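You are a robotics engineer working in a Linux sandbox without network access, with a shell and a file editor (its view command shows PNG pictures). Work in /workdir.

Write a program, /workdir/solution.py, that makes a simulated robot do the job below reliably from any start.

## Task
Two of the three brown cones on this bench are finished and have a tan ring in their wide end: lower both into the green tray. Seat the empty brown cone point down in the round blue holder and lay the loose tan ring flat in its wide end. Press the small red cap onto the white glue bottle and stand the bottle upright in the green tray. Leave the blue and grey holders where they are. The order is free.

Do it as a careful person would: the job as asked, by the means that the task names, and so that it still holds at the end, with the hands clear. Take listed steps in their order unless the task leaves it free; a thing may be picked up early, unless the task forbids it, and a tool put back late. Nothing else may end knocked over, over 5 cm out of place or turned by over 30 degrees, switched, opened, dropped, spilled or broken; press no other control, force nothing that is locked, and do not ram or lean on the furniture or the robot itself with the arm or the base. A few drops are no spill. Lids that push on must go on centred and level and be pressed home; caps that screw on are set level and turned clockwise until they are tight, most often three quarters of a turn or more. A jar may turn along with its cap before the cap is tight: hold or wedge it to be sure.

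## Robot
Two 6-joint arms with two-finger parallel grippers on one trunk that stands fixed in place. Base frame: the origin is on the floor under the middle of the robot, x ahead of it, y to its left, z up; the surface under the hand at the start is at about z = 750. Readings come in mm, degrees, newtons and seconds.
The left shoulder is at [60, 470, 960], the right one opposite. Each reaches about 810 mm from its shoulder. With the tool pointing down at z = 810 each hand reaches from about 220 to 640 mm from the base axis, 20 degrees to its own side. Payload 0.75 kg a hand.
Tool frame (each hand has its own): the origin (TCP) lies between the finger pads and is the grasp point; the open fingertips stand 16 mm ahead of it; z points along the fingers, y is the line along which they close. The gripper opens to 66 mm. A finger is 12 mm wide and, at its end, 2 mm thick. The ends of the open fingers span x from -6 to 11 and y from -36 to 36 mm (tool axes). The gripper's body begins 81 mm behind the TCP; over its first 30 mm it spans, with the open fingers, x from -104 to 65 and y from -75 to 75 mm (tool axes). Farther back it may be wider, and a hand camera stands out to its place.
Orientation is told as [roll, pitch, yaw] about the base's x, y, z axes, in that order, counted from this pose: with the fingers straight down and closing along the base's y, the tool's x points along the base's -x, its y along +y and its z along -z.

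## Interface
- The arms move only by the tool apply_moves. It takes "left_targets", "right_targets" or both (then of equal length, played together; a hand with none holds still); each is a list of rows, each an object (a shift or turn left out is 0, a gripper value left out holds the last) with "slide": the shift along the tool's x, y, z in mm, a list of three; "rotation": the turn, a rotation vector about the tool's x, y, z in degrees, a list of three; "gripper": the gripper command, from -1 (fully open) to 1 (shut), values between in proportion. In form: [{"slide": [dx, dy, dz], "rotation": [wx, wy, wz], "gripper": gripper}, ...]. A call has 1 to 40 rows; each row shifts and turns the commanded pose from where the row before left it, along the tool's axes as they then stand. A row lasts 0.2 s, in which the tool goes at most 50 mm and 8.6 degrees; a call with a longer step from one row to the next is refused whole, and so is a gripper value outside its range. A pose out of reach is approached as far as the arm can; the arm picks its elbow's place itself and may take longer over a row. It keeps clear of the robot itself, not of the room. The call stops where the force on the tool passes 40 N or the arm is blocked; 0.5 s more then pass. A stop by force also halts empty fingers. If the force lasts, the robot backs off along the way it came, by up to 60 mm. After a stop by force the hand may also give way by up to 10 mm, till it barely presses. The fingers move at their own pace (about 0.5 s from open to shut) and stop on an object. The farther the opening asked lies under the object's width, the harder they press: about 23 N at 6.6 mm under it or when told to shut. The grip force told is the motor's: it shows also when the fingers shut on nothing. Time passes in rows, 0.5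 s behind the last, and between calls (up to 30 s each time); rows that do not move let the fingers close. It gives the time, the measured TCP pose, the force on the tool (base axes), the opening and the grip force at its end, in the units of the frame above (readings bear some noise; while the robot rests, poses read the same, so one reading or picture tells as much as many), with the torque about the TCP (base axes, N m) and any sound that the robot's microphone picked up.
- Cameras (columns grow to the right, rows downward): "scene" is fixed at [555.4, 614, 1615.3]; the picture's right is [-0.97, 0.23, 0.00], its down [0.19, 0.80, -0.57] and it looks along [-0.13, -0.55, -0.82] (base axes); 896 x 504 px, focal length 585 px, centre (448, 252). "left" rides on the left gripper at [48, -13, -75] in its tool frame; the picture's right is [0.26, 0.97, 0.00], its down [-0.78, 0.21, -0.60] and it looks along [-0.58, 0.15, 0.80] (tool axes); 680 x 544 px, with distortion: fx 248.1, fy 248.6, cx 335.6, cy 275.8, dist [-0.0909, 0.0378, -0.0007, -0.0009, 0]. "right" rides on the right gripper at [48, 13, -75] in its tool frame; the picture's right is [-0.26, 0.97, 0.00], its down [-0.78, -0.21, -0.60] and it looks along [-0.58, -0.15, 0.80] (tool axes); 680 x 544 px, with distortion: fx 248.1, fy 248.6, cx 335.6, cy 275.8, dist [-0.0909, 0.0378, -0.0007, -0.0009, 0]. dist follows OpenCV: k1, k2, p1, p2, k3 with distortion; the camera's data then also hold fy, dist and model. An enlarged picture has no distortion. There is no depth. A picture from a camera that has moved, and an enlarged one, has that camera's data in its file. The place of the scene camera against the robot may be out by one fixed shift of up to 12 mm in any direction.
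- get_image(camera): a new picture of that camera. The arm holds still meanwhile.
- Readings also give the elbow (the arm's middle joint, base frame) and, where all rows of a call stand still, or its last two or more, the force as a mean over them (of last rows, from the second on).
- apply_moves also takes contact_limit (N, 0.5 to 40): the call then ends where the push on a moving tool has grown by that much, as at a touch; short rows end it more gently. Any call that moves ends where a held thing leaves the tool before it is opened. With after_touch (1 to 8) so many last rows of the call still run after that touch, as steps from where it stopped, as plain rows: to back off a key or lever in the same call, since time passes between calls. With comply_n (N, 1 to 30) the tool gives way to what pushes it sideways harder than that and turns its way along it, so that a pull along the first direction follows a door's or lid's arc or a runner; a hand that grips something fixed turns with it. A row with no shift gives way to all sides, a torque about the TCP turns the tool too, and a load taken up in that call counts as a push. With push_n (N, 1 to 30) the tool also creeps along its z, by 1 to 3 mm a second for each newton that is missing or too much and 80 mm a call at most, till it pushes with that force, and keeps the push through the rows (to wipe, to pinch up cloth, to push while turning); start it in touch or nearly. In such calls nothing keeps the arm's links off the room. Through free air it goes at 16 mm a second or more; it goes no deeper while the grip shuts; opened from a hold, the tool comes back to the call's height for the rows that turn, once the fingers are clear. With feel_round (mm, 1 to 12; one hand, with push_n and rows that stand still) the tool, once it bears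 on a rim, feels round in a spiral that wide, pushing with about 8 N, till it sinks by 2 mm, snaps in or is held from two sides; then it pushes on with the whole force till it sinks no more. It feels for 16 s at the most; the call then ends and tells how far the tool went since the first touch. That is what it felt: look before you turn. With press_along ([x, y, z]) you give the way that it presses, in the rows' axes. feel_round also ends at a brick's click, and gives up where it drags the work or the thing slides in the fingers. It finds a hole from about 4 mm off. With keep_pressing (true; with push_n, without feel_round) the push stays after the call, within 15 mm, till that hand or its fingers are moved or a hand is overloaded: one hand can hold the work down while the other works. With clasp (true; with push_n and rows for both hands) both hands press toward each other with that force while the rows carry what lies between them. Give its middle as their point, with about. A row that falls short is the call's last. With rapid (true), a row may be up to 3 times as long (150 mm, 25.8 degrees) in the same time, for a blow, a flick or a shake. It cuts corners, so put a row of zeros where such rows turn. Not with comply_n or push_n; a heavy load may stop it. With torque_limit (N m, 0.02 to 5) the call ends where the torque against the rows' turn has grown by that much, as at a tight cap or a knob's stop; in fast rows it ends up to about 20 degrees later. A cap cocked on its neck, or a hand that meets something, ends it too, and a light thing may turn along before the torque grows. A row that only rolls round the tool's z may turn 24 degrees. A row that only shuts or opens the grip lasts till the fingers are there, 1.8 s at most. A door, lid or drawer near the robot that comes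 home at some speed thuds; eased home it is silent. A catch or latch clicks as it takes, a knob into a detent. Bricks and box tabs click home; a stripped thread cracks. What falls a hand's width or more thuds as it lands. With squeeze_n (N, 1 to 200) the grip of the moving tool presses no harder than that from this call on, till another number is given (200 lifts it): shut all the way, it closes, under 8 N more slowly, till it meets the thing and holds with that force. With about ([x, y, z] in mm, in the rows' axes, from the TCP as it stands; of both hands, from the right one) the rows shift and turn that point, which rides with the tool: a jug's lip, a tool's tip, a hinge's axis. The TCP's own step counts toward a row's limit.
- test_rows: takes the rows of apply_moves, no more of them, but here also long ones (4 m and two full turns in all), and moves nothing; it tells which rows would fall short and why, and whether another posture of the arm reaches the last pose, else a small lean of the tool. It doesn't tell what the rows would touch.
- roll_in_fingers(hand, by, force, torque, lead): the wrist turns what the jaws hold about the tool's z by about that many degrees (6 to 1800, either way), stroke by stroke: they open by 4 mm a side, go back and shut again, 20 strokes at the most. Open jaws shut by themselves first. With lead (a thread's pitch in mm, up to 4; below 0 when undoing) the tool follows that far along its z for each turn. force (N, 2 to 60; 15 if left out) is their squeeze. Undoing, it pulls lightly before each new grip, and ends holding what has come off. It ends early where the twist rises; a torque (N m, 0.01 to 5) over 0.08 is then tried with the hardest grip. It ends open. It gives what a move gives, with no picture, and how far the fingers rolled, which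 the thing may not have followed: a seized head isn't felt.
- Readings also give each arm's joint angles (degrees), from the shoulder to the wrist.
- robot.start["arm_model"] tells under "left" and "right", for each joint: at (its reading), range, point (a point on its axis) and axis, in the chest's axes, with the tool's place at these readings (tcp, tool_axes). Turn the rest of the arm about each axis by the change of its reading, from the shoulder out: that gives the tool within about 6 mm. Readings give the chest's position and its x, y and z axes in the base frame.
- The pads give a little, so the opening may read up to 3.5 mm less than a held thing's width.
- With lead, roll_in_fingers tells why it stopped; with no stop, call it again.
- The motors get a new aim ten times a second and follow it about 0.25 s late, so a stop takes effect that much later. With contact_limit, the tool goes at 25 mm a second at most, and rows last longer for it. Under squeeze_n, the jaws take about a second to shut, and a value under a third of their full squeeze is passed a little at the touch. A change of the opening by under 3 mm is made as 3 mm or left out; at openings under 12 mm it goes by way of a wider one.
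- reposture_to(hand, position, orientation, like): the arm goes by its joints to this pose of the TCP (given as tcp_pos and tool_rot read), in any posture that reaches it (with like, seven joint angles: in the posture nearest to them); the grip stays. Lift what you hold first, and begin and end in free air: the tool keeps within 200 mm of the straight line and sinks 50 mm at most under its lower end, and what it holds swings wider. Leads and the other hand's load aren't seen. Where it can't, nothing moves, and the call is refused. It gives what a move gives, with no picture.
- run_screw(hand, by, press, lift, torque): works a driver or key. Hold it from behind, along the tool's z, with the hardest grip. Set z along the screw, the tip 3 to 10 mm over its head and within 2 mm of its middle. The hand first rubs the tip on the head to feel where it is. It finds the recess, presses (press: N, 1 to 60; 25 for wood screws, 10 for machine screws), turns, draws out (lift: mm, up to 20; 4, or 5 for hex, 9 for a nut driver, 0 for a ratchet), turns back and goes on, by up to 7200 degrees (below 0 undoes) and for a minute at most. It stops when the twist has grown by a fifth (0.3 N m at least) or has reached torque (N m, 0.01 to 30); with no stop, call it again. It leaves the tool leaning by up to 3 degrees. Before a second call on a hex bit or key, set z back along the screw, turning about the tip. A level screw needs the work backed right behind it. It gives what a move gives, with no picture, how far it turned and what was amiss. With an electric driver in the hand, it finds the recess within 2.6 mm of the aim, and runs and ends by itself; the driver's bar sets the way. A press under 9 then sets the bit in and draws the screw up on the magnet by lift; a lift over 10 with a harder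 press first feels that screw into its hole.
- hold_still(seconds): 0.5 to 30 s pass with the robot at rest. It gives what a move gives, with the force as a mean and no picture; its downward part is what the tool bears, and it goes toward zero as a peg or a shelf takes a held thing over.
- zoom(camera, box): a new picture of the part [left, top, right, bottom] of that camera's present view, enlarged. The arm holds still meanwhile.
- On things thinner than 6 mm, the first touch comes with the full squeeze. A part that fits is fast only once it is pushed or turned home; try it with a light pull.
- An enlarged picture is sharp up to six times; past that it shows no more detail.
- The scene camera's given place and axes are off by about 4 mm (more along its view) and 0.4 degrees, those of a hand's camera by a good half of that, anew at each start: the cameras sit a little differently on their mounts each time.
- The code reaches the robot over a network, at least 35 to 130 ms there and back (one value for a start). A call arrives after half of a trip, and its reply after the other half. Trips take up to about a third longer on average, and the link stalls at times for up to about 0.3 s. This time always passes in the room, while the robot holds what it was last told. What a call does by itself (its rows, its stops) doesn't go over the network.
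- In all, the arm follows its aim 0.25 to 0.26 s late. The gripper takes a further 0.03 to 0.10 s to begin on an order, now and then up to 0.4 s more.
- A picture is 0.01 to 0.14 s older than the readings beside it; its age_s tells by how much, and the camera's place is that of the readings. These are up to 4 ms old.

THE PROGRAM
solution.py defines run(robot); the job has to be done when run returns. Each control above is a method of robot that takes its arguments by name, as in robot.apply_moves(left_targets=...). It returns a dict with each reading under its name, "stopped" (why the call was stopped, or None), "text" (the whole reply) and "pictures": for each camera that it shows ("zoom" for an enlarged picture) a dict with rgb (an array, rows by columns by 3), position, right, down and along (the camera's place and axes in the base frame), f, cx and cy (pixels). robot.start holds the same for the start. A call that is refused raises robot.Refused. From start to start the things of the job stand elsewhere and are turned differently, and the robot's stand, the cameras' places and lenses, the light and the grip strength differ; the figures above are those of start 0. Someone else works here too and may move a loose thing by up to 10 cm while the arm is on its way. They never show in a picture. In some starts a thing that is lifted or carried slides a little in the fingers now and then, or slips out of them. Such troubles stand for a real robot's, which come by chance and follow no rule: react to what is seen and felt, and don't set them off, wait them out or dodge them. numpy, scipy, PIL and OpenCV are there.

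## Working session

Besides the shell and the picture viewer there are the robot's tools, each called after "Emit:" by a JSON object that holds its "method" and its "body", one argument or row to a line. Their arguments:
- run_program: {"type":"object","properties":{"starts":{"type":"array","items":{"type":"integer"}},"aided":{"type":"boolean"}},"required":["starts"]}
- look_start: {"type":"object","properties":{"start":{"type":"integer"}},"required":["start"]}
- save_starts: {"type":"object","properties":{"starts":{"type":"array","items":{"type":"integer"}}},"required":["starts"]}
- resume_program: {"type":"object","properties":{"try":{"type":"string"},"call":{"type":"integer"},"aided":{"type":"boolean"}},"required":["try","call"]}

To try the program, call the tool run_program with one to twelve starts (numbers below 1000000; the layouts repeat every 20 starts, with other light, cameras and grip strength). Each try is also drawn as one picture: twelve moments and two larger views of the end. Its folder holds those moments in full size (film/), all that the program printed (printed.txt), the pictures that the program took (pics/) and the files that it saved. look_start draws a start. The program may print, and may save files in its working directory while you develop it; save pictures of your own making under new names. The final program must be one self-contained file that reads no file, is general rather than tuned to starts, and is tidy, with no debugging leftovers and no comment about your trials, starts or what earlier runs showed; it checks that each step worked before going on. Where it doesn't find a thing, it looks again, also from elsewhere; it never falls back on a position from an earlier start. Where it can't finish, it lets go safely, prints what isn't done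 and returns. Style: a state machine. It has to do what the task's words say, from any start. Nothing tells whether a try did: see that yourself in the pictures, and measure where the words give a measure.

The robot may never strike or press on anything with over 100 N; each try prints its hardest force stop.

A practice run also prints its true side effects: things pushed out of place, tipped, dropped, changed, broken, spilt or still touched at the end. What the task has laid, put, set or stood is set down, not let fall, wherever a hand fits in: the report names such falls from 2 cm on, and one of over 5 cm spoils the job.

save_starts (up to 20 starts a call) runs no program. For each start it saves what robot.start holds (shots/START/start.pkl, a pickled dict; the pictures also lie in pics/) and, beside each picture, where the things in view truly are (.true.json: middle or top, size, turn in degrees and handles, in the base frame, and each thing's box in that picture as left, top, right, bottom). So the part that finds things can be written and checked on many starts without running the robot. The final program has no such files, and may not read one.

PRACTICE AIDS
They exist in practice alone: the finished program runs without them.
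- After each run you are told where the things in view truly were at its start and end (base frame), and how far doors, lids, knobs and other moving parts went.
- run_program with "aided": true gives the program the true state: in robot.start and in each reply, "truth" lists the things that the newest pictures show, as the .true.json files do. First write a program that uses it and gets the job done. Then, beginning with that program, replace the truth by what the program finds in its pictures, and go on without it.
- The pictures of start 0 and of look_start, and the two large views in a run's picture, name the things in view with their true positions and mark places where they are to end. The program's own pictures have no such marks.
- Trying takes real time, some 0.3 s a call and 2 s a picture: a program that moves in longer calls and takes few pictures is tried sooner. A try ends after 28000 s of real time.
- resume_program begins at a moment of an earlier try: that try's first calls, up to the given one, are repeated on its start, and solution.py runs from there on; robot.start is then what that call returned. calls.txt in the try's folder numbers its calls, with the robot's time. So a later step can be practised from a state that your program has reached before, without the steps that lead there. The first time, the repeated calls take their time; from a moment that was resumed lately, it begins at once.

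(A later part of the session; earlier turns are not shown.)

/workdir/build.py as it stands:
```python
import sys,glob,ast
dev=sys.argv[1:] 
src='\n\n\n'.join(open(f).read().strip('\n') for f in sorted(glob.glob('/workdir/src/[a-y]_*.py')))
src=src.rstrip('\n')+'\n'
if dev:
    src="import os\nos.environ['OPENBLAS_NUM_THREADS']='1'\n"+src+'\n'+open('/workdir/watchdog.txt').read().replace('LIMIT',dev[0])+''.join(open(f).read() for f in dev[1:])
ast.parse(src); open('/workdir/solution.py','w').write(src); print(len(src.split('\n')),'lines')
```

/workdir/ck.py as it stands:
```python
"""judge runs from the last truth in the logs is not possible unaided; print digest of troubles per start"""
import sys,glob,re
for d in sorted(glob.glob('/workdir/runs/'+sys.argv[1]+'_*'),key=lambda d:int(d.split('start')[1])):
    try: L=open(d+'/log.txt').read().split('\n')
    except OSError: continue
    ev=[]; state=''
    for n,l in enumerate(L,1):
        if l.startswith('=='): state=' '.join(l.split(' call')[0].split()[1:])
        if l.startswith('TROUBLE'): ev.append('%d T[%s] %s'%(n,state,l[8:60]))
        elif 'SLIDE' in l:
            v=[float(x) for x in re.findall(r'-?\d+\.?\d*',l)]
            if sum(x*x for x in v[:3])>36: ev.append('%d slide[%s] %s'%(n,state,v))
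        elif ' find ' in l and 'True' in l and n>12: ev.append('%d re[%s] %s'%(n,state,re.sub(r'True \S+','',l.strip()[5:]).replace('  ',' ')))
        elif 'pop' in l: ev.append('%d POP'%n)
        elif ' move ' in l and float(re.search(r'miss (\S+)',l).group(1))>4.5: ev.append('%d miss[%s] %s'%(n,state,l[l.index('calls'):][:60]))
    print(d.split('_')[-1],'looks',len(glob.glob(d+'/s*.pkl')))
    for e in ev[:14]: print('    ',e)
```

```bash
cd /workdir && cat src/d_arm.py; cat dev_log.py; cat watchdog.txt
```

```text
# ---------------------------------------------------------------- arms
# Joints: waist, shoulder, elbow, forearm roll, wrist pitch, wrist roll.

SHOULDER = np.array([60.0, 470.0, 0.0])
UPPER_ARM = np.array([59.55, 0.0, 300.0])
FOREARM = 300.0
HAND = 199.8
FULLY_OPEN = 66.0
LOWEST_JOINTS = np.array([-110, -80, 42, -165, -98, -166])
HIGHEST_JOINTS = np.array([110, 63, 165, 165, 118, 166])
SINGULAR_PITCH = 12.0
STIFFNESS = np.array([2.0, 2.35, 2.6, 0.9, 0.6, 0.3])  # N m for each degree by which a joint trails
ARM_SLACK = np.array([1.5, 1.0, 1.0, 3.0, 3.0, 3.0, 5.0, 5.0, 4.0])
ARM_DRIFT = np.array([0.1, 0.08, 0.08, 0.3, 0.25, 0.3, 0.3, 0.3, 0.3])
MOUNT_SLACK = np.array([3.0, 3.0, 3.0, 0.25, 0.25, 0.25])


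class Trouble(Exception):
    """A step did not go as planned."""


class OutOfReach(Trouble):
    """The arm has no usable posture for a pose."""


def links(shoulder, q):
    """The poses of upper arm, forearm, wrist and tool."""
    upper = pose(shoulder, rot_z(q[0]) @ rot_y(q[1]))
    fore = upper @ pose(UPPER_ARM, rot_y(q[2]))
    wrist = fore @ pose(FOREARM * UP, rot_z(q[3]) @ rot_y(q[4]))
    return upper, fore, wrist, wrist @ pose(HAND * UP, rot_z(q[5]))


def joint_levers(shoulder, q):
    """The nudge about the base's origin that a degree of each joint gives the tool."""
    upper, fore, wrist, _ = links(shoulder, q)
    axes = np.array([UP, upper[:3, 1], fore[:3, 1], fore[:3, 2], wrist[:3, 1], wrist[:3, 2]])
    points = np.array([link[:3, 3] for link in (upper, upper, fore, wrist, wrist, wrist)])
    return np.c_[np.radians(np.cross(points, axes)), axes].T


def solutions(shoulder, T):
    """Joints for the tool poses, for both signs of the wrist pitch; NaN where out of reach."""
    way = T[..., :3, 3] - HAND * T[..., :3, 2] - shoulder
    out, length = np.hypot(way[..., 0], way[..., 1]), np.linalg.norm(UPPER_ARM)
    cosine = ((way ** 2).sum(-1) - length ** 2 - FOREARM ** 2) / (2 * length * FOREARM)
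    bend = np.arccos(np.where(np.abs(cosine) < 1, cosine, np.nan))
    lean = np.arctan2(out, way[..., 2]) - np.arctan2(FOREARM * np.sin(bend), length + FOREARM * np.cos(bend))
    crank = np.arctan2(UPPER_ARM[0], UPPER_ARM[2])
    arm = np.degrees([np.arctan2(way[..., 1], way[..., 0]), lean - crank, bend + crank])
    W = rot_y(-arm[1] - arm[2]) @ rot_z(-arm[0]) @ T[..., :3, :3]
    return np.array([np.stack([*arm, *np.degrees([np.arctan2(k * W[..., 1, 2], k * W[..., 0, 2]),
                                                  k * np.arccos(np.clip(W[..., 2, 2], -1, 1)),
                                                  np.arctan2(k * W[..., 2, 1], -k * W[..., 2, 0])])], -1)
                     for k in (1, -1)])


def row(A, B):
    """The row of apply_moves that leads from pose A to pose B."""
    step = inverse(A) @ B
    return {"slide": step[:3, 3].tolist(), "rotation": to_rotvec(step[:3, :3]).tolist()}


class Arm:
    """One arm. q holds the joints as read; T is the true tool pose, as far as pictures tell it."""

    def __init__(self, robot, side, belief, sounds):
        self.robot, self.side, self.belief, self.sounds = robot, side, belief, sounds
        self.outward = 1 if side == "left" else -1
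        self.signs = np.array([-self.outward, 1, 1, -self.outward, 1, -self.outward])
        self.shoulder = robot.start["chest position"] + self.outward * SHOULDER * [self.outward, 1, 1]
        self.errors = np.zeros(9)
        self.extra_lead = np.zeros((3, 6))
        self.q, self.held, self.in_step = None, None, False
        belief.restart(self, ARM_SLACK)
        self.note(robot.start)
        self.command = self.q + self.lead(self.q, 0)
        self.mount = inverse(self.read(self.q)) @ camera_pose(robot.start["pictures"][side])
        self.camera = Body(self.mount, self)
        belief.restart(self.camera, MOUNT_SLACK)

    def read(self, q):
        return links(self.shoulder, q)[3]

    def true(self, q):
        return shifted(self.read(q + self.errors[:6]), self.errors[6:])

    def solve(self, T):
        """The joint readings at which the tool is truly at the poses, for both wrist postures."""
        return solutions(self.shoulder, shifted(T, -self.errors[6:])) - self.errors[:6]

    def nearest(self, T, q):
        options = self.solve(T)
        options[:, 3::2] = q[3::2] + wrap(options[:, 3::2] - q[3::2])
        if np.isnan(options).any():
            raise OutOfReach("out of reach")
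        return options[np.abs(options - q).sum(1).argmin()]

    def levers(self):
        return {self: np.c_[joint_levers(self.shoulder + self.errors[6:], self.q + self.errors[:6]), np.eye(6, 3)]}

    def correct(self, step):
        self.errors = self.errors + step
        self.T = self.true(self.q)

    def take_pose(self, T, q):
        """Adopts the joints near q that give the tool pose as read, which is finer than they are."""
        J = np.linalg.solve(lever(T[:3, 3]), joint_levers(self.shoulder, q)) * np.repeat([1, 3], 3)[:, None]
        miss = difference(T, self.read(q)) * np.repeat([1, 3], 3)
        q = q + np.linalg.solve(J.T @ J + 0.05 * np.eye(6), J.T @ miss)
        if self.q is not None:
            self.belief.loosen(self, ARM_DRIFT * np.sqrt(min(np.abs(q - self.q).max() / 30, 2)))
        self.q, self.T = q, self.true(q)

    def note(self, reply):
        R = Rotation.from_euler("xyz", reply[f"{self.side}_tool_rot"], degrees=True).as_matrix()
        joints = np.delete(reply[f"{self.side}_joint angles"], 2) * self.signs
        self.take_pose(pose(reply[f"{self.side}_tcp_pos"], R @ FINGERS_DOWN), joints)
        self.opening = reply[f"{self.side}_opening"]

    def blades(self, opening=None):
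        half = (self.opening if opening is None else opening) / 2
        return [Thing("finger", BLADES[side], pose([0, side * half, 0]), self) for side in (1, -1)]

    def behind_blades(self, opening=None):
        half = (self.opening if opening is None else opening) / 2
        return [Thing("knuckle", KNUCKLES[side], pose([0, side * half, 0]), self) for side in (1, -1)] \
            + [Thing("palm", PALM, np.eye(4), self)]

    def hand(self, opening=None):
        return self.blades(opening) + self.behind_blades(opening) + [Thing("wrist", WRIST, np.eye(4), self)]

    def whole(self):
        upper, fore = links(self.shoulder, self.q)[:2]
        return self.hand() + [Thing("link", LINK, T) for T in (upper @ pose(UPPER_ARM * [0.4, 0, 0]), fore)]

    def lead(self, q, way):
        """How far the command must lie ahead of each joint to move it that way, or to hold it (0)."""
        upper, fore, wrist, tool = (link[:3, 3] @ level(q[0]) / 300 for link in links(np.zeros(3), q))
        on_shoulder = 0.45 * fore + 0.4 * wrist + 0.15 * tool - upper
        on_elbow = 0.65 * wrist + 0.35 * tool - fore
        sag = np.array([0, 1.08 * on_shoulder, 0.4 * on_elbow, 0, 0, 0])
        friction = np.array([0.18, 0.55 + 0.6 * abs(on_shoulder), 0.5, 0.2, 0.35, 0.22])
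        return way * friction - sag + self.extra_lead[way, np.arange(6)]

    def call(self, control, **arguments):
        try:
            reply = control(**arguments)
        except self.robot.Refused as refusal:
            raise Trouble(f"refused: {refusal}") from refusal
        self.note(reply)
        self.sounds += re.findall(r"\b(snap|pop)\b", reply["text"])
        if reply["stopped"] or np.abs(self.q - self.command).max() > 15:
            self.command, self.in_step = self.q + self.lead(self.q, 0), False
            raise Trouble(f"stopped: {reply['stopped'] or 'fell short'}")
        return reply

    def send(self, commands, pace):
        """Moves the command through these joint values, at most pace mm a row."""
        rows, ends = [], []
        previous = self.command
        for command in commands:
            mm, degrees = np.linalg.norm(difference(self.read(command), self.read(previous)).reshape(2, 3), axis=1)
            n = int(max(mm / pace, degrees / 6, np.abs(command - previous).max() / 7)) + 1
            steps = np.linspace(previous, command, n + 1)
            rows += [row(self.read(a), self.read(b)) for a, b in zip(steps, steps[1:])]
            ends += list(steps[1:])
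            previous = command
        for first in range(0, len(rows), 40):
            self.command = ends[:first + 40][-1]
            self.call(self.robot.apply_moves, **{f"{self.side}_targets": rows[first:first + 40]})

    def follow(self, path, learn=True):
        """Takes the joints along the path, one point a row, and leaves them at rest."""
        commands, previous = [], self.q
        total = np.abs(np.diff(np.vstack([self.q, path]), axis=0)).sum(0)
        way = np.zeros(6, int)
        for q in path:
            before, way = way, (np.sign(q - previous) * (total > [0.05, 0.05, 0.07, 0.2, 0.15, 0.4])).astype(int)
            if (way != before)[:3].any():
                commands.append(previous + self.lead(previous, way))
            commands.append(q + self.lead(q, way))
            previous = q
        self.send(commands + commands[-1:] * 2 + [previous + self.lead(previous, 0)], 45)
        if learn:
            extra = self.extra_lead[way, np.arange(6)] + 0.5 * (previous - self.q) * np.abs(way)
            self.extra_lead[way, np.arange(6)] = np.clip(extra, -0.7, 0.7)

    def line(self, T, pace):
        """The joints on the straight way to the tool pose."""
        path = [self.q]
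        for step in between(self.T, T, pace, 5):
            path.append(self.nearest(step, path[-1]))
        return np.array(path[1:])

    def swing(self, start, end, pace):
        """The joints on the straight way in joint space."""
        coarse = np.array([self.read(q)[:3, 3] for q in np.linspace(start, end, 7)])
        length = 6 * np.linalg.norm(np.diff(coarse, axis=0), axis=1).max()
        return np.linspace(start, end, int(max(length / pace, np.abs(end - start).max() / 6)) + 2)[1:]

    def miss(self, T):
        """How far the fingertips are from where they would be at the tool pose."""
        tips = box((4,), (-20, 20), (10,))
        return np.linalg.norm(apply(T, tips) - apply(self.T, tips), axis=1).max()

    def move(self, T, pace=20, tolerance=np.inf):
        """Goes straight to the tool pose and corrects itself until it is within the tolerance."""
        self.follow(self.line(T, pace))
        for _ in range(4):
            if self.miss(T) <= tolerance:
                break
            self.follow(self.line(T, pace))
        return self.miss(T)

    def probe(self, T):
        """Goes gently down to the tool pose without insisting. Returns how far above it the tool stays."""
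        self.follow(self.line(T, 4), learn=False)
        return self.T[2, 3] - T[2, 3]

    def press(self, T, force, until):
        """Presses straight down towards the tool pose, ever harder until told or up to this force.

        The soft joints would make the tool skid sideways, so each joint is given its own share of
        the load, and what the tool still strays from the vertical through T is corrected.
        """
        correction = np.zeros(6)
        for load in np.arange(3, force + 1, 3):
            q = self.nearest(shifted(T, (self.T[2, 3] - T[2, 3]) * UP), self.q)
            correction += 0.6 * (q - self.q)
            J = np.linalg.solve(lever(T[:3, 3]), joint_levers(self.shoulder, q))
            unloaded, share = q + self.lead(q, 0) + correction, -load * np.degrees(J[2]) / 1000 / STIFFNESS
            self.send([unloaded + share] * 2, 10)
            if until() or self.T[2, 3] < T[2, 3] - 10:
                break
        self.send([unloaded + share / 3] * 2, 10)

    def reposture(self, q):
        command, before = q + self.lead(q, 0), self.command
        T, self.command = self.read(command), command
        try:
            self.call(self.robot.reposture_to, hand=self.side, position=T[:3, 3].tolist(),
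                      orientation=Rotation.from_matrix(T[:3, :3] @ FINGERS_DOWN).as_euler("xyz", degrees=True).tolist(),
                      like=np.insert(command * self.signs, 2, 0).tolist())
        except Trouble:
            self.command = before if self.command is command else self.command
            raise
        self.in_step = True

    def grip(self, opening):
        value = float(np.clip(1 - 2 * opening / FULLY_OPEN, -1, 1))
        self.call(self.robot.apply_moves, **{f"{self.side}_targets": [{"gripper": value}, {}]})




import pickle,time,io
np.set_printoptions(precision=1,suppress=True,linewidth=200)
_LOG=open('log.txt','w'); _N=[0]; _T0=time.time(); _LAST={}
def L(*a): print(*a,file=_LOG,flush=True)
_SHAPES={k:v for k,v in list(globals().items()) if isinstance(v,Shape)}
for _s in (1,-1): _SHAPES['BLADES%d'%_s]=BLADES[_s]; _SHAPES['KNUCKLES%d'%_s]=KNUCKLES[_s]
def _plain(w,view):
    def ref(b): return None if b is None else ('arm',b.side) if isinstance(b,Arm) else ('thing',b.name)
    def own(o):
        if o is w.scene: return ('scene',)
        for h,a in w.arms.items():
            if o is a.camera: return ('camera',h)
        return ref(o)
    return dict(cov=w.belief.covariance.astype(np.float64),spans=[(own(o),s.start,s.stop) for o,s in w.belief.spans.items()],scene=w.scene.local,
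        arms={h:dict(q=a.q,errors=a.errors,opening=a.opening,held=a.held and a.held.name,camera=a.camera.local) for h,a in w.arms.items()},
        things={n:dict(local=t.local,carrier=ref(t.carrier),wit=t.witnesses) for n,t in w.things.items()},
        cam=view.camera.carrier.side if view.camera.carrier else 'scene',meta=view.meta,truth=_LAST.get('truth'))
def _doubt(self,body,other):
    m=(np.linalg.inv(lever(body.middle))@(self.levers(body)-self.levers(other)))[:3]; return np.sqrt(np.linalg.eigvalsh(m@self.covariance@m.T)[-1])
Belief.doubt=_doubt
_vinit=View.__init__
def _vi(self,picture,*a,**k): _vinit(self,picture,*a,**k); self.meta={k:v for k,v in picture.items() if k!='rgb'}
View.__init__=_vi
_TN={CONE:('finished cone','brown cone'),RING:('tan ring',),CAP:('glue bottle cap',),BOTTLE:('glue bottle',),TRAY:('green packing tray',),BLUE_HOLDER:('cone holder',),GREY_HOLDER:('cone holder',)}
def _err(t):
    c=[x for x in _LAST.get('truth') or [] if x['name'] in _TN[t.shape] and 'centre' in x]
    if not c: return ''
    x=min(c,key=lambda x:np.linalg.norm(t.middle-x['centre'])); return ' e%s t%d/%d'%(np.round(t.middle-x['centre']).astype(int),tilt(t.T),x['tilt'])
_look=World.look
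def _lk(w,view,wanted=None):
    _N[0]+=1; st=_plain(w,view); pickle.dump(st,open('s%03d.pkl'%_N[0],'wb')); cv2.imwrite('s%03d.png'%_N[0],view.rgb[...,::-1])
    t0=time.time(); r=_look(w,view,wanted); job=_LAST['job']
    L(' look %d %s %.1fs'%(_N[0],st['cam'],time.time()-t0),' | '.join('%s %.1f %.2f%s'%(n[:4],t.seen,t.quality,_err(t) if t in (job.thing,job.host) else '') for n,t in w.things.items() if t.seen>0.1 or t in (job.thing,job.host)),'MOVED' if r else '',[t.name for t in r] or '')
    a=view.camera.carrier
    if a and job.thing: L('     errors',a.errors,'in tool',apply(inverse(a.T),job.thing.middle),'axis',(a.T[:3,:3].T@job.thing.T[:3,2]*100).round(),'doubt %.1f'%w.belief.doubt(job.thing,job.host if a.held else a))
    im=(255*(view.rgb/255.)**0.7).astype(np.uint8); al=list(w.things.values())+view.blinds
    for t in list(w.things.values())+[b for b in view.blinds if b.name=='finger' and b.carrier is a]:
        if not view.covers(t): continue
        o=Outline(view,t,al)
        if o.count<1: continue
        off,ww=o.measure(4)
        for uv,d,k in zip(o.uv,off,ww):
            x,y=np.round(uv).astype(int); im[max(y,0):y+2,max(x,0):x+2]=(0,255,0) if k>0.4 and abs(d)<1.5 else (255,0,255)
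    cv2.imwrite('a%03d.jpg'%_N[0],im[...,::-1])
    return r
World.look=_lk
_find=World.find
def _fd(w,view,name,near=None):
    t0=time.time(); r=_find(w,view,name,near); t=w.things.get(name)
    L('  find',name,r,'%.1fs'%(time.time()-t0),*(('%.2f'%t.trust,t.middle,_err(t)) if r else ())); return r
World.find=_fd
_fs=World.follow_slide
def _fsl(w,view,t):
    T=t.local; _fs(w,view,t)
    if t.local is not T: L('  SLIDE',apply(t.local,t.centre)-apply(T,t.centre),difference(t.local,T)[3:])
World.follow_slide=_fsl
class _Rob:
    def __init__(s,r): s._r=r; s.start=r.start; s.Refused=r.Refused; s.n=0
    def __getattr__(s,k):
        f=getattr(s._r,k)
        def g(**a):
            r=f(**a); s.n+=1
            if 'truth' in r and r.get('pictures'): _LAST['truth']=r['truth']
            if 't' in r: _LAST['t']=r['t']
            if k in('apply_moves','reposture_to'):
                tx=r['text']
                odd=[l for l in tx.split('\n') if not l.startswith(('t:','left_','right_','chest','left joints allow','right joints allow'))]
                if r['stopped'] or odd: L('   !!',s.n,k,r['stopped'],' / '.join(odd)[:300],r.get('heard'))
            return r
        return g
_note=Arm.note
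def _nt(a,reply): _note(a,reply); a.reply=reply
Arm.note=_nt
_move=Arm.move
def _mv(a,T,pace=20,tolerance=np.inf):
    n=a.robot.n; r=_move(a,T,pace,tolerance); L('   move %s calls %d..%d miss %.1f'%(T[:3,3],n+1,a.robot.n,r),difference(a.T,T),'F',np.array(a.reply[a.side+'_force'])); return r
Arm.move=_mv
_probe=Arm.probe
def _pb(a,T):
    r=_probe(a,T); L('   probe call %d short %.1f'%(a.robot.n,r),difference(a.T,T),'F',np.array(a.reply[a.side+'_force'])); return r
Arm.probe=_pb
_grip=Arm.grip
def _gp(a,o,*k): _grip(a,o,*k); L('   grip',o,'->',a.opening,a.reply[a.side+'_gripper_force'])
Arm.grip=_gp
_press=Arm.press
def _pr(a,T,*x,**k):
    send=a.send
    def sd(*y,**z): send(*y,**z); L('    press',a.robot.n,difference(a.T,T),'cmd',a.command-a.q,'F',np.array(a.reply[a.side+'_force']),a.opening)
    a.send=sd
    try: return _press(a,T,*x,**k)
    finally: del a.send
Arm.press=_pr
def _wrap(name):
    f=getattr(Job,name)
    def g(self):
        L('==',name,self.thing and self.thing.name,'call',self.world.robot.n,'t',_LAST.get('t'),'real %d'%(time.time()-_T0))
        try: r=f(self)
        except Trouble as e: L('TROUBLE',e); raise
        way=self.pick if name=='choose' and r==self.approach else self.place if name=='carry' else None
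        if way: L('   way',self.thing.name,self.arm.side,'%.1f'%way.cost,way.q.round())
        return r
    g.__name__=name; setattr(Job,name,g)
for _n in 'survey choose approach grip carry lower thread press release check recover finish put_back nudge give_up review'.split():
    if hasattr(Job,_n): _wrap(_n)
def run(robot):
    job=Job(_Rob(robot)); _LAST['job']=job; job.run()
import os as _os, threading as _th, sys as _sys
def _dog():
    print('WATCHDOG'); _sys.stdout.flush(); _os._exit(3)
_t=_th.Timer(LIMIT,_dog); _t.daemon=True; _t.start()
```

```bash
cd /workdir && python build.py 2400 dev_log.py && timeout 400 python d2.py 19 0 | tail -1
```

```text
2082 lines
  right 0.6|tr 0.7 0.92 2.7|bl 0.4 1.00 2.3|gr 0.6 0.81 1.5|fi 0.0 0.00 1.8|se 1.0 0.85 2.6|em 0.8 0.90 1.8|ri 0.0 0.00 0.8|bo 1.0 0.46 1.7
```

Emit:
{"method": "run_program", "body": {
  "starts": [56,57,58,59,60,61,62,63,64,65,66,67]
}}

```text
start 56: the program ran to its end; ended at 305 s after 173 calls; force stops 0; side effects: none; picture: runs/024_start56/film.png
truly, at the start (base frame, mm): finished cone middle [405.0, 48.0, 804.0], turned -90.0 degrees; green packing tray middle [620.0, -102.0, 775.0], turned -90.0 degrees; finished cone middle [450.0, -292.0, 804.0], turned -90.0 degrees; brown cone middle [589.0, 148.0, 799.0], turned 6.0 degrees; blue cone holder top [405.0, 48.0, 755.0], turned -90.0 degrees; tan ring middle [461.0, 285.0, 758.0], turned -58.0 degrees; glue bottle middle [406.0, -200.0, 804.0], turned -148.0 degrees; green packing tray top [620.0, -102.0, 754.0], turned -90.0 degrees; cone holder middle [405.0, 48.0, 776.0], turned -90.0 degrees; glue bottle cap middle [400.0, -130.0, 767.0], turned -90.0 degrees; cone holder middle [450.0, -292.0, 776.0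], turned -90.0 degrees
truly, at the end (base frame, mm): finished cone middle [594.0, -70.0, 772.0], turned -79.0 degrees; green packing tray middle [620.0, -102.0, 775.0], turned -90.0 degrees; finished cone middle [599.0, -144.0, 772.0], turned -180.0 degrees; brown cone middle [405.0, 47.0, 804.0], turned -30.0 degrees; blue cone holder top [405.0, 47.0, 755.0], turned -89.0 degrees; tan ring middle [405.0, 47.0, 845.0], turned -30.0 degrees; glue bottle middle [514.0, -167.0, 808.0], turned -142.0 degrees; green packing tray top [620.0, -102.0, 754.0], turned -90.0 degrees; cone holder middle [450.0, -292.0, 776.0], turned -90.0 degrees; glue bottle cap middle [514.0, -167.0, 849.0], turned -9.0 degrees; cone holder middle [405.0, 47.0, 776.0], turned -89.0 degrees
The job is done.

start 57: the program ran to its end; ended at 338 s after 179 calls; force stops 0; side effects: none; picture: runs/024_start57/film.png
truly, at the start (base frame, mm): finished cone middle [355.0, 166.0, 804.0], turned -90.0 degrees; green packing tray middle [570.0, 16.0, 775.0], turned -90.0 degrees; finished cone middle [400.0, -174.0, 804.0], turned -90.0 degrees; brown cone middle [630.0, 207.0, 799.0], turned -105.0 degrees; blue cone holder top [355.0, 166.0, 755.0], turned -90.0 degrees; tan ring middle [518.0, 274.0, 758.0], turned 171.0 degrees; glue bottle middle [362.0, -62.0, 804.0], turned 133.0 degrees; green packing tray top [570.0, 16.0, 754.0], turned -90.0 degrees; cone holder middle [400.0, -174.0, 776.0], turned -90.0 degrees; glue bottle cap middle [350.0, 70.0, 767.0], turned -90.0 degrees; cone holder middle [355.0, 166.0, 776.0], turned -90.0 degrees; marker pen middle [650.0, -234.0, 759.0], turned -90.0 degrees
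truly, at the end (base frame, mm): finished cone middle [543.0, 43.0, 772.0], turned -2.0 degrees; green packing tray middle [570.0, 16.0, 775.0], turned -90.0 degrees; finished cone middle [502.0, -61.0, 772.0], turned -102.0 degrees; brown cone middle [354.0, 167.0, 804.0], turned -150.0 degrees; blue cone holder top [354.0, 166.0, 755.0], turned -90.0 degrees; tan ring middle [354.0, 166.0, 845.0], turned 150.0 degrees; glue bottle middle [611.0, -44.0, 808.0], turned -162.0 degrees; green packing tray top [570.0, 16.0, 754.0], turned -90.0 degrees; cone holder middle [354.0, 166.0, 776.0], turned -90.0 degrees; cone holder middle [399.0, -174.0, 776.0], turned -90.0 degrees
The job is done.

start 58: the program ran to its end; ended at 313 s after 172 calls; force stops 0; side effects: none; picture: runs/024_start58/film.png
truly, at the start (base frame, mm): finished cone middle [374.0, 50.0, 804.0], turned -90.0 degrees; green packing tray middle [589.0, -100.0, 775.0], turned -90.0 degrees; finished cone middle [419.0, -290.0, 804.0], turned -90.0 degrees; brown cone middle [525.0, 157.0, 799.0], turned -128.0 degrees; blue cone holder top [374.0, 50.0, 755.0], turned -90.0 degrees; tan ring middle [416.0, 296.0, 758.0], turned 102.0 degrees; glue bottle middle [378.0, -125.0, 804.0], turned 121.0 degrees; green packing tray top [589.0, -100.0, 754.0], turned -90.0 degrees; cone holder middle [374.0, 50.0, 776.0], turned -90.0 degrees; glue bottle cap middle [400.0, -180.0, 767.0], turned -90.0 degrees; cone holder middle [419.0, -290.0, 776.0], turned -90.0 degrees
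truly, at the end (base frame, mm): finished cone middle [566.0, -61.0, 772.0], turned 60.0 degrees; green packing tray middle [589.0, -100.0, 775.0], turned -90.0 degrees; finished cone middle [526.0, -169.0, 772.0], turned 70.0 degrees; brown cone middle [374.0, 51.0, 804.0], turned 150.0 degrees; blue cone holder top [374.0, 51.0, 755.0], turned -90.0 degrees; tan ring middle [374.0, 50.0, 845.0], turned 90.0 degrees; glue bottle middle [627.0, -161.0, 808.0], turned 66.0 degrees; green packing tray top [589.0, -100.0, 754.0], turned -90.0 degrees; cone holder middle [418.0, -289.0, 776.0], turned -90.0 degrees; cone holder middle [374.0, 51.0, 776.0], turned -90.0 degrees
The job is done.

start 59: the program ran to its end; ended at 361 s after 194 calls; force stops 0; side effects: none; picture: runs/024_start59/film.png
truly, at the start (base frame, mm): finished cone middle [405.0, 65.0, 804.0], turned -90.0 degrees; green packing tray middle [620.0, -85.0, 775.0], turned -90.0 degrees; finished cone middle [450.0, -275.0, 804.0], turned -90.0 degrees; brown cone middle [674.0, 119.0, 799.0], turned -122.0 degrees; blue cone holder top [405.0, 65.0, 755.0], turned -90.0 degrees; tan ring middle [509.0, 225.0, 758.0], turned -170.0 degrees; glue bottle middle [380.0, -59.0, 804.0], turned -46.0 degrees; green packing tray top [620.0, -85.0, 754.0], turned -90.0 degrees; glue bottle cap middle [400.0, -130.0, 767.0], turned -90.0 degrees; cone holder middle [405.0, 65.0, 776.0], turned -90.0 degrees; cone holder middle [450.0, -275.0, 776.0], turned -90.0 degrees
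truly, at the end (base frame, mm): finished cone middle [586.0, -29.0, 772.0], turned -129.0 degrees; green packing tray middle [620.0, -85.0, 775.0], turned -90.0 degrees; finished cone middle [597.0, -131.0, 772.0], turned -165.0 degrees; brown cone middle [405.0, 63.0, 804.0], turned -150.0 degrees; blue cone holder top [405.0, 63.0, 755.0], turned -90.0 degrees; tan ring middle [405.0, 62.0, 846.0], turned -150.0 degrees; glue bottle middle [519.0, -86.0, 808.0], turned -31.0 degrees; green packing tray top [620.0, -85.0, 754.0], turned -90.0 degrees; cone holder middle [449.0, -276.0, 776.0], turned -90.0 degrees; cone holder middle [405.0, 63.0, 776.0], turned -90.0 degrees; glue bottle cap middle [519.0, -86.0, 849.0], turned -70.0 degrees
lower: the second cone has slid in the fingers
The job is done.

start 60: the program ran to its end; ended at 328 s after 174 calls; force stops 0; side effects: none; picture: runs/024_start60/film.png
truly, at the start (base frame, mm): finished cone middle [405.0, 243.0, 804.0], turned -90.0 degrees; green packing tray middle [620.0, 93.0, 775.0], turned -90.0 degrees; finished cone middle [450.0, -97.0, 804.0], turned -90.0 degrees; brown cone middle [636.0, 342.0, 799.0], turned -153.0 degrees; blue cone holder top [405.0, 243.0, 755.0], turned -90.0 degrees; tan ring middle [374.0, 381.0, 758.0], turned -14.0 degrees; glue bottle middle [395.0, -4.0, 804.0], turned 101.0 degrees; green packing tray top [620.0, 93.0, 754.0], turned -90.0 degrees; cone holder middle [450.0, -97.0, 776.0], turned -90.0 degrees; glue bottle cap middle [400.0, -180.0, 767.0], turned -90.0 degrees; cone holder middle [405.0, 243.0, 776.0], turned -90.0 degrees; marker pen middle [700.0, -157.0, 759.0], turned -90.0 degrees
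truly, at the end (base frame, mm): finished cone middle [600.0, 116.0, 772.0], turned 28.0 degrees; green packing tray middle [620.0, 93.0, 775.0], turned -90.0 degrees; finished cone middle [540.0, 129.0, 772.0], turned -172.0 degrees; brown cone middle [406.0, 242.0, 804.0], turned 150.0 degrees; blue cone holder top [406.0, 242.0, 755.0], turned -90.0 degrees; tan ring middle [406.0, 242.0, 845.0], turned -30.0 degrees; glue bottle middle [519.0, 51.0, 808.0], turned 140.0 degrees; green packing tray top [620.0, 93.0, 754.0], turned -90.0 degrees; cone holder middle [406.0, 242.0, 776.0], turned -90.0 degrees; cone holder middle [449.0, -97.0, 776.0], turned -90.0 degrees; glue bottle cap middle [519.0, 51.0, 849.0], turned -70.0 degrees
The job is done.

start 61: the program ran to its end; ended at 398 s after 200 calls; force stops 0; side effects: none; picture: runs/024_start61/film.png
truly, at the start (base frame, mm): finished cone middle [355.0, 148.0, 804.0], turned -90.0 degrees; green packing tray middle [570.0, -2.0, 775.0], turned -90.0 degrees; finished cone middle [400.0, -192.0, 804.0], turned -90.0 degrees; brown cone middle [610.0, 248.0, 799.0], turned 163.0 degrees; blue cone holder top [355.0, 148.0, 755.0], turned -90.0 degrees; tan ring middle [399.0, 305.0, 758.0], turned -82.0 degrees; glue bottle middle [335.0, -43.0, 804.0], turned 91.0 degrees; green packing tray top [570.0, -2.0, 754.0], turned -90.0 degrees; glue bottle cap middle [350.0, 70.0, 767.0], turned -90.0 degrees; cone holder middle [400.0, -192.0, 776.0], turned -90.0 degrees; cone holder middle [355.0, 148.0, 776.0], turned -90.0 degrees; marker pen middle [650.0, -252.0, 759.0], turned -90.0 degrees
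truly, at the end (base frame, mm): finished cone middle [540.0, 24.0, 772.0], turned -3.0 degrees; green packing tray middle [570.0, -2.0, 775.0], turned -90.0 degrees; finished cone middle [500.0, -74.0, 772.0], turned -102.0 degrees; brown cone middle [355.0, 148.0, 804.0], turned 90.0 degrees; blue cone holder top [355.0, 148.0, 755.0], turned -90.0 degrees; tan ring middle [355.0, 147.0, 845.0], turned -90.0 degrees; glue bottle middle [607.0, -63.0, 808.0], turned 18.0 degrees; green packing tray top [570.0, -2.0, 754.0], turned -90.0 degrees; cone holder middle [355.0, 148.0, 776.0], turned -90.0 degrees; cone holder middle [398.0, -193.0, 776.0], turned -90.0 degrees
truly, parts that move: drill chuck turns from 0 (shut) to 360 (open) degrees: 0 at the start, 0 to 0 on the way, 0 at the end; drill quill slides from 0 (shut) to 46 (open) mm: -0 at the start, -0 to -0 on the way, -0 at the end; drill switch turns from -12 (shut) to 12 (open) degrees: -12 at the start, -12 to -12 on the way, -12 at the end
approach: the ring has moved
The job is done.

start 62: the program ran to its end; ended at 313 s after 170 calls; force stops 0; side effects: none; picture: runs/024_start62/film.png
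truly, at the start (base frame, mm): finished cone middle [375.0, 50.0, 804.0], turned -90.0 degrees; green packing tray middle [590.0, -100.0, 775.0], turned -90.0 degrees; finished cone middle [420.0, -290.0, 804.0], turned -90.0 degrees; brown cone middle [661.0, 100.0, 799.0], turned -93.0 degrees; blue cone holder top [375.0, 50.0, 755.0], turned -90.0 degrees; tan ring middle [419.0, 186.0, 758.0], turned -63.0 degrees; glue bottle middle [406.0, -74.0, 804.0], turned -22.0 degrees; green packing tray top [590.0, -100.0, 754.0], turned -90.0 degrees; cone holder middle [375.0, 50.0, 776.0], turned -90.0 degrees; glue bottle cap middle [400.0, -180.0, 767.0], turned -90.0 degrees; cone holder middle [420.0, -290.0, 776.0], turned -90.0 degrees; marker pen middle [670.0, -350.0, 759.0], turned -90.0 degrees
truly, at the end (base frame, mm): finished cone middle [605.0, -91.0, 772.0], turned 29.0 degrees; green packing tray middle [590.0, -100.0, 775.0], turned -90.0 degrees; finished cone middle [527.0, -140.0, 772.0], turned 65.0 degrees; brown cone middle [375.0, 50.0, 804.0], turned -150.0 degrees; blue cone holder top [375.0, 50.0, 755.0], turned -90.0 degrees; tan ring middle [375.0, 50.0, 845.0], turned -30.0 degrees; glue bottle middle [489.0, -22.0, 808.0], turned -7.0 degrees; cone holder middle [419.0, -290.0, 776.0], turned -90.0 degrees; cone holder middle [375.0, 50.0, 776.0], turned -90.0 degrees; glue bottle cap middle [489.0, -22.0, 849.0], turned -39.0 degrees
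The job is done.

start 63: the program ran to its end; ended at 331 s after 172 calls; force stops 0; side effects: none; picture: runs/024_start63/film.png
truly, at the start (base frame, mm): finished cone middle [405.0, 16.0, 804.0], turned -90.0 degrees; green packing tray middle [620.0, -134.0, 775.0], turned -90.0 degrees; finished cone middle [450.0, -324.0, 804.0], turned -90.0 degrees; brown cone middle [497.0, 139.0, 799.0], turned -68.0 degrees; blue cone holder top [405.0, 16.0, 755.0], turned -90.0 degrees; tan ring middle [384.0, 232.0, 758.0], turned 37.0 degrees; glue bottle middle [400.0, -219.0, 804.0], turned -179.0 degrees; green packing tray top [620.0, -134.0, 754.0], turned -90.0 degrees; cone holder middle [405.0, 16.0, 776.0], turned -90.0 degrees; glue bottle cap middle [400.0, -80.0, 767.0], turned -90.0 degrees; cone holder middle [450.0, -324.0, 776.0], turned -90.0 degrees
truly, at the end (base frame, mm): finished cone middle [598.0, -98.0, 772.0], turned 45.0 degrees; green packing tray middle [620.0, -134.0, 775.0], turned -90.0 degrees; finished cone middle [599.0, -176.0, 772.0], turned -180.0 degrees; brown cone middle [407.0, 17.0, 804.0], turned -93.0 degrees; blue cone holder top [407.0, 17.0, 755.0], turned -93.0 degrees; tan ring middle [407.0, 17.0, 845.0], turned -153.0 degrees; glue bottle middle [518.0, -215.0, 808.0], turned -168.0 degrees; green packing tray top [620.0, -134.0, 754.0], turned -90.0 degrees; glue bottle cap middle [518.0, -215.0, 849.0], turned -88.0 degrees; cone holder middle [450.0, -324.0, 776.0], turned -90.0 degrees; cone holder middle [407.0, 17.0, 776.0], turned -93.0 degrees
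The job is done.

start 64: the program ran to its end; ended at 415 s after 212 calls; force stops 0; side effects: none; picture: runs/024_start64/film.png
truly, at the start (base frame, mm): finished cone middle [405.0, -87.0, 804.0], turned -90.0 degrees; green packing tray middle [649.0, -215.0, 775.0], turned 178.0 degrees; finished cone middle [450.0, -427.0, 804.0], turned -90.0 degrees; brown cone middle [568.0, 49.0, 799.0], turned -82.0 degrees; blue cone holder top [405.0, -87.0, 755.0], turned -90.0 degrees; tan ring middle [421.0, 118.0, 758.0], turned -143.0 degrees; glue bottle middle [400.0, -315.0, 804.0], turned -90.0 degrees; green packing tray top [649.0, -215.0, 754.0], turned 178.0 degrees; glue bottle cap middle [400.0, -180.0, 767.0], turned -90.0 degrees; cone holder middle [450.0, -427.0, 776.0], turned -90.0 degrees; cone holder middle [405.0, -87.0, 776.0], turned -90.0 degrees
truly, at the end (base frame, mm): finished cone middle [645.0, -175.0, 772.0], turned -152.0 degrees; green packing tray middle [649.0, -215.0, 775.0], turned 178.0 degrees; finished cone middle [599.0, -261.0, 772.0], turned -156.0 degrees; brown cone middle [406.0, -90.0, 804.0], turned -91.0 degrees; blue cone holder top [406.0, -90.0, 755.0], turned -91.0 degrees; tan ring middle [406.0, -90.0, 845.0], turned -31.0 degrees; glue bottle middle [572.0, -112.0, 808.0], turned 71.0 degrees; green packing tray top [649.0, -215.0, 754.0], turned 178.0 degrees; cone holder middle [406.0, -90.0, 776.0], turned -91.0 degrees; cone holder middle [450.0, -427.0, 776.0], turned -90.0 degrees; glue bottle cap middle [572.0, -112.0, 849.0], turned 67.0 degrees
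approach: the ring has moved
The job is done.

start 65: the program ran to its end; ended at 354 s after 189 calls; force stops 0; side effects: none; picture: runs/024_start65/film.png
truly, at the start (base frame, mm): finished cone middle [405.0, 17.0, 804.0], turned -90.0 degrees; green packing tray middle [629.0, -96.0, 775.0], turned 91.0 degrees; finished cone middle [450.0, -323.0, 804.0], turned -90.0 degrees; brown cone middle [634.0, 114.0, 799.0], turned -46.0 degrees; blue cone holder top [405.0, 17.0, 755.0], turned -90.0 degrees; tan ring middle [444.0, 261.0, 758.0], turned 122.0 degrees; glue bottle middle [422.0, -131.0, 804.0], turned 122.0 degrees; green packing tray top [629.0, -96.0, 754.0], turned 91.0 degrees; cone holder middle [405.0, 17.0, 776.0], turned -90.0 degrees; glue bottle cap middle [400.0, -180.0, 767.0], turned -90.0 degrees; cone holder middle [450.0, -323.0, 776.0], turned -90.0 degrees
truly, at the end (base frame, mm): finished cone middle [603.0, -57.0, 772.0], turned 61.0 degrees; green packing tray middle [629.0, -96.0, 775.0], turned 91.0 degrees; finished cone middle [609.0, -141.0, 772.0], turned -179.0 degrees; brown cone middle [406.0, 17.0, 804.0], turned -90.0 degrees; blue cone holder top [406.0, 17.0, 755.0], turned -90.0 degrees; tan ring middle [406.0, 16.0, 846.0], turned -30.0 degrees; glue bottle middle [530.0, -157.0, 808.0], turned 99.0 degrees; green packing tray top [629.0, -96.0, 754.0], turned 91.0 degrees; cone holder middle [450.0, -323.0, 776.0], turned -91.0 degrees; glue bottle cap middle [530.0, -157.0, 849.0], turned -155.0 degrees; cone holder middle [406.0, 17.0, 776.0], turned -90.0 degrees
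The job is done.

start 66: the program ran to its end; ended at 337 s after 191 calls; force stops 0; side effects: none; picture: runs/024_start66/film.png
truly, at the start (base frame, mm): finished cone middle [405.0, 82.0, 804.0], turned -90.0 degrees; green packing tray middle [620.0, -53.0, 775.0], turned 93.0 degrees; finished cone middle [450.0, -258.0, 804.0], turned -90.0 degrees; brown cone middle [623.0, 177.0, 799.0], turned -112.0 degrees; blue cone holder top [405.0, 82.0, 755.0], turned -90.0 degrees; tan ring middle [422.0, 302.0, 758.0], turned 133.0 degrees; glue bottle middle [384.0, -118.0, 804.0], turned -94.0 degrees; green packing tray top [620.0, -53.0, 754.0], turned 93.0 degrees; cone holder middle [405.0, 82.0, 776.0], turned -90.0 degrees; glue bottle cap middle [400.0, -180.0, 767.0], turned -90.0 degrees; cone holder middle [450.0, -258.0, 776.0], turned -90.0 degrees
truly, at the end (base frame, mm): finished cone middle [639.0, -44.0, 772.0], turned 30.0 degrees; green packing tray middle [620.0, -53.0, 775.0], turned 93.0 degrees; finished cone middle [560.0, -100.0, 772.0], turned 65.0 degrees; brown cone middle [405.0, 79.0, 804.0], turned -149.0 degrees; blue cone holder top [405.0, 79.0, 755.0], turned -89.0 degrees; tan ring middle [405.0, 79.0, 845.0], turned 151.0 degrees; glue bottle middle [517.0, 4.0, 808.0], turned -133.0 degrees; green packing tray top [620.0, -53.0, 754.0], turned 93.0 degrees; cone holder middle [405.0, 79.0, 776.0], turned -89.0 degrees; cone holder middle [449.0, -258.0, 776.0], turned -90.0 degrees; glue bottle cap middle [517.0, 4.0, 849.0], turned -137.0 degrees
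approach: the ring has moved
The job is done.

start 67: the program ran to its end; ended at 312 s after 180 calls; force stops 0; side effects: none; picture: runs/024_start67/film.png
truly, at the start (base frame, mm): finished cone middle [405.0, 23.0, 804.0], turned -90.0 degrees; green packing tray middle [620.0, -127.0, 775.0], turned -90.0 degrees; finished cone middle [450.0, -317.0, 804.0], turned -90.0 degrees; brown cone middle [598.0, 111.0, 799.0], turned 98.0 degrees; blue cone holder top [405.0, 23.0, 755.0], turned -90.0 degrees; tan ring middle [481.0, 235.0, 758.0], turned -14.0 degrees; glue bottle middle [424.0, -154.0, 804.0], turned -108.0 degrees; green packing tray top [620.0, -127.0, 754.0], turned -90.0 degrees; glue bottle cap middle [400.0, -80.0, 767.0], turned -90.0 degrees; cone holder middle [450.0, -317.0, 776.0], turned -90.0 degrees; cone holder middle [405.0, 23.0, 776.0], turned -90.0 degrees
truly, at the end (base frame, mm): finished cone middle [600.0, -90.0, 772.0], turned 45.0 degrees; green packing tray middle [620.0, -127.0, 775.0], turned -90.0 degrees; finished cone middle [600.0, -172.0, 772.0], turned 180.0 degrees; brown cone middle [407.0, 23.0, 804.0], turned 30.0 degrees; blue cone holder top [407.0, 23.0, 755.0], turned -90.0 degrees; tan ring middle [408.0, 23.0, 845.0], turned -30.0 degrees; glue bottle middle [519.0, -186.0, 808.0], turned -114.0 degrees; green packing tray top [620.0, -127.0, 754.0], turned -90.0 degrees; glue bottle cap middle [519.0, -186.0, 849.0], turned -17.0 degrees; cone holder middle [449.0, -316.0, 776.0], turned -90.0 degrees; cone holder middle [407.0, 23.0, 776.0], turned -90.0 degrees
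The job is done.
```

```bash
cd /workdir && python ck.py 024
```

```text
start56 looks 50
     25 re[survey None] cap 0.90 [ 390.9 -128.8 766.8]
start57 looks 49
     81 slide[lower second cone] [-7.2, 0.7, -0.3, 0.2, 5.0, 3.0]
     162 miss[lower bottle] calls 111..111 miss 5.3 [-1.4 -2.3 -4.5 -0.4  0.4 -0. ] F [1
start58 looks 51
     95 miss[check second cone] calls 63..63 miss 5.8 [ 3.1  1.4  4.5  0.3 -0.6 -0.1] F [6.2
start59 looks 58
     97 T[lower second cone] the second cone has slid in the fingers
     215 miss[grip empty cone] calls 148..148 miss 5.1 [-1.6  1.2 -4.6  0.5  0.1  0.1] F [ 
start60 looks 49
start61 looks 67
     22 re[survey None] bottle 0.55 [ 694.4 -501.  761. ]
     25 re[survey None] tray 0.85 [565.7  2.4 775.7]
     29 re[survey None] bottle 0.54 [768.3 247.1 761. ]
     36 re[survey None] tray 0.65 [564.1  5.5 776.7]
     47 re[survey None] bottle 0.57 [ 758.6 -504.2 761. ]
     66 re[survey None] bottle 0.60 [332.2 -34.9 804. ]
     75 re[survey None] cap 0.90 [347.5 76.6 766.8]
     76 re[survey None] bottle 0.55 [770.8 233.2 761. ]
     79 re[survey None] bottle 0.67 [332.4 -35.5 804. ]
     112 miss[lower first cone] calls 58..58 miss 5.2 [-1.7  1.5 -4.4  0.5  0.6 -0.1] F [ 1.
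     272 re[approach ring] ring 0.89 [467.5 298.4 757.6]
     275 T[approach ring] the ring has moved
start62 looks 52
start63 looks 49
     44 slide[carry first cone] [-6.6, -0.4, 0.6, 1.5, 3.0, -0.6]
     52 miss[lower first cone] calls 26..26 miss 5.3 [-1.   0.3 -5.  -0.3  0.4  0.4] F [ 6.
start64 looks 73
     258 re[approach ring] ring 0.68 [408. 173.2 757.6]
     261 T[approach ring] the ring has moved
start65 looks 52
start66 looks 52
     213 re[approach ring] ring 0.90 [475.7 234.8 757.6]
     216 T[approach ring] the ring has moved
start67 looks 51
```

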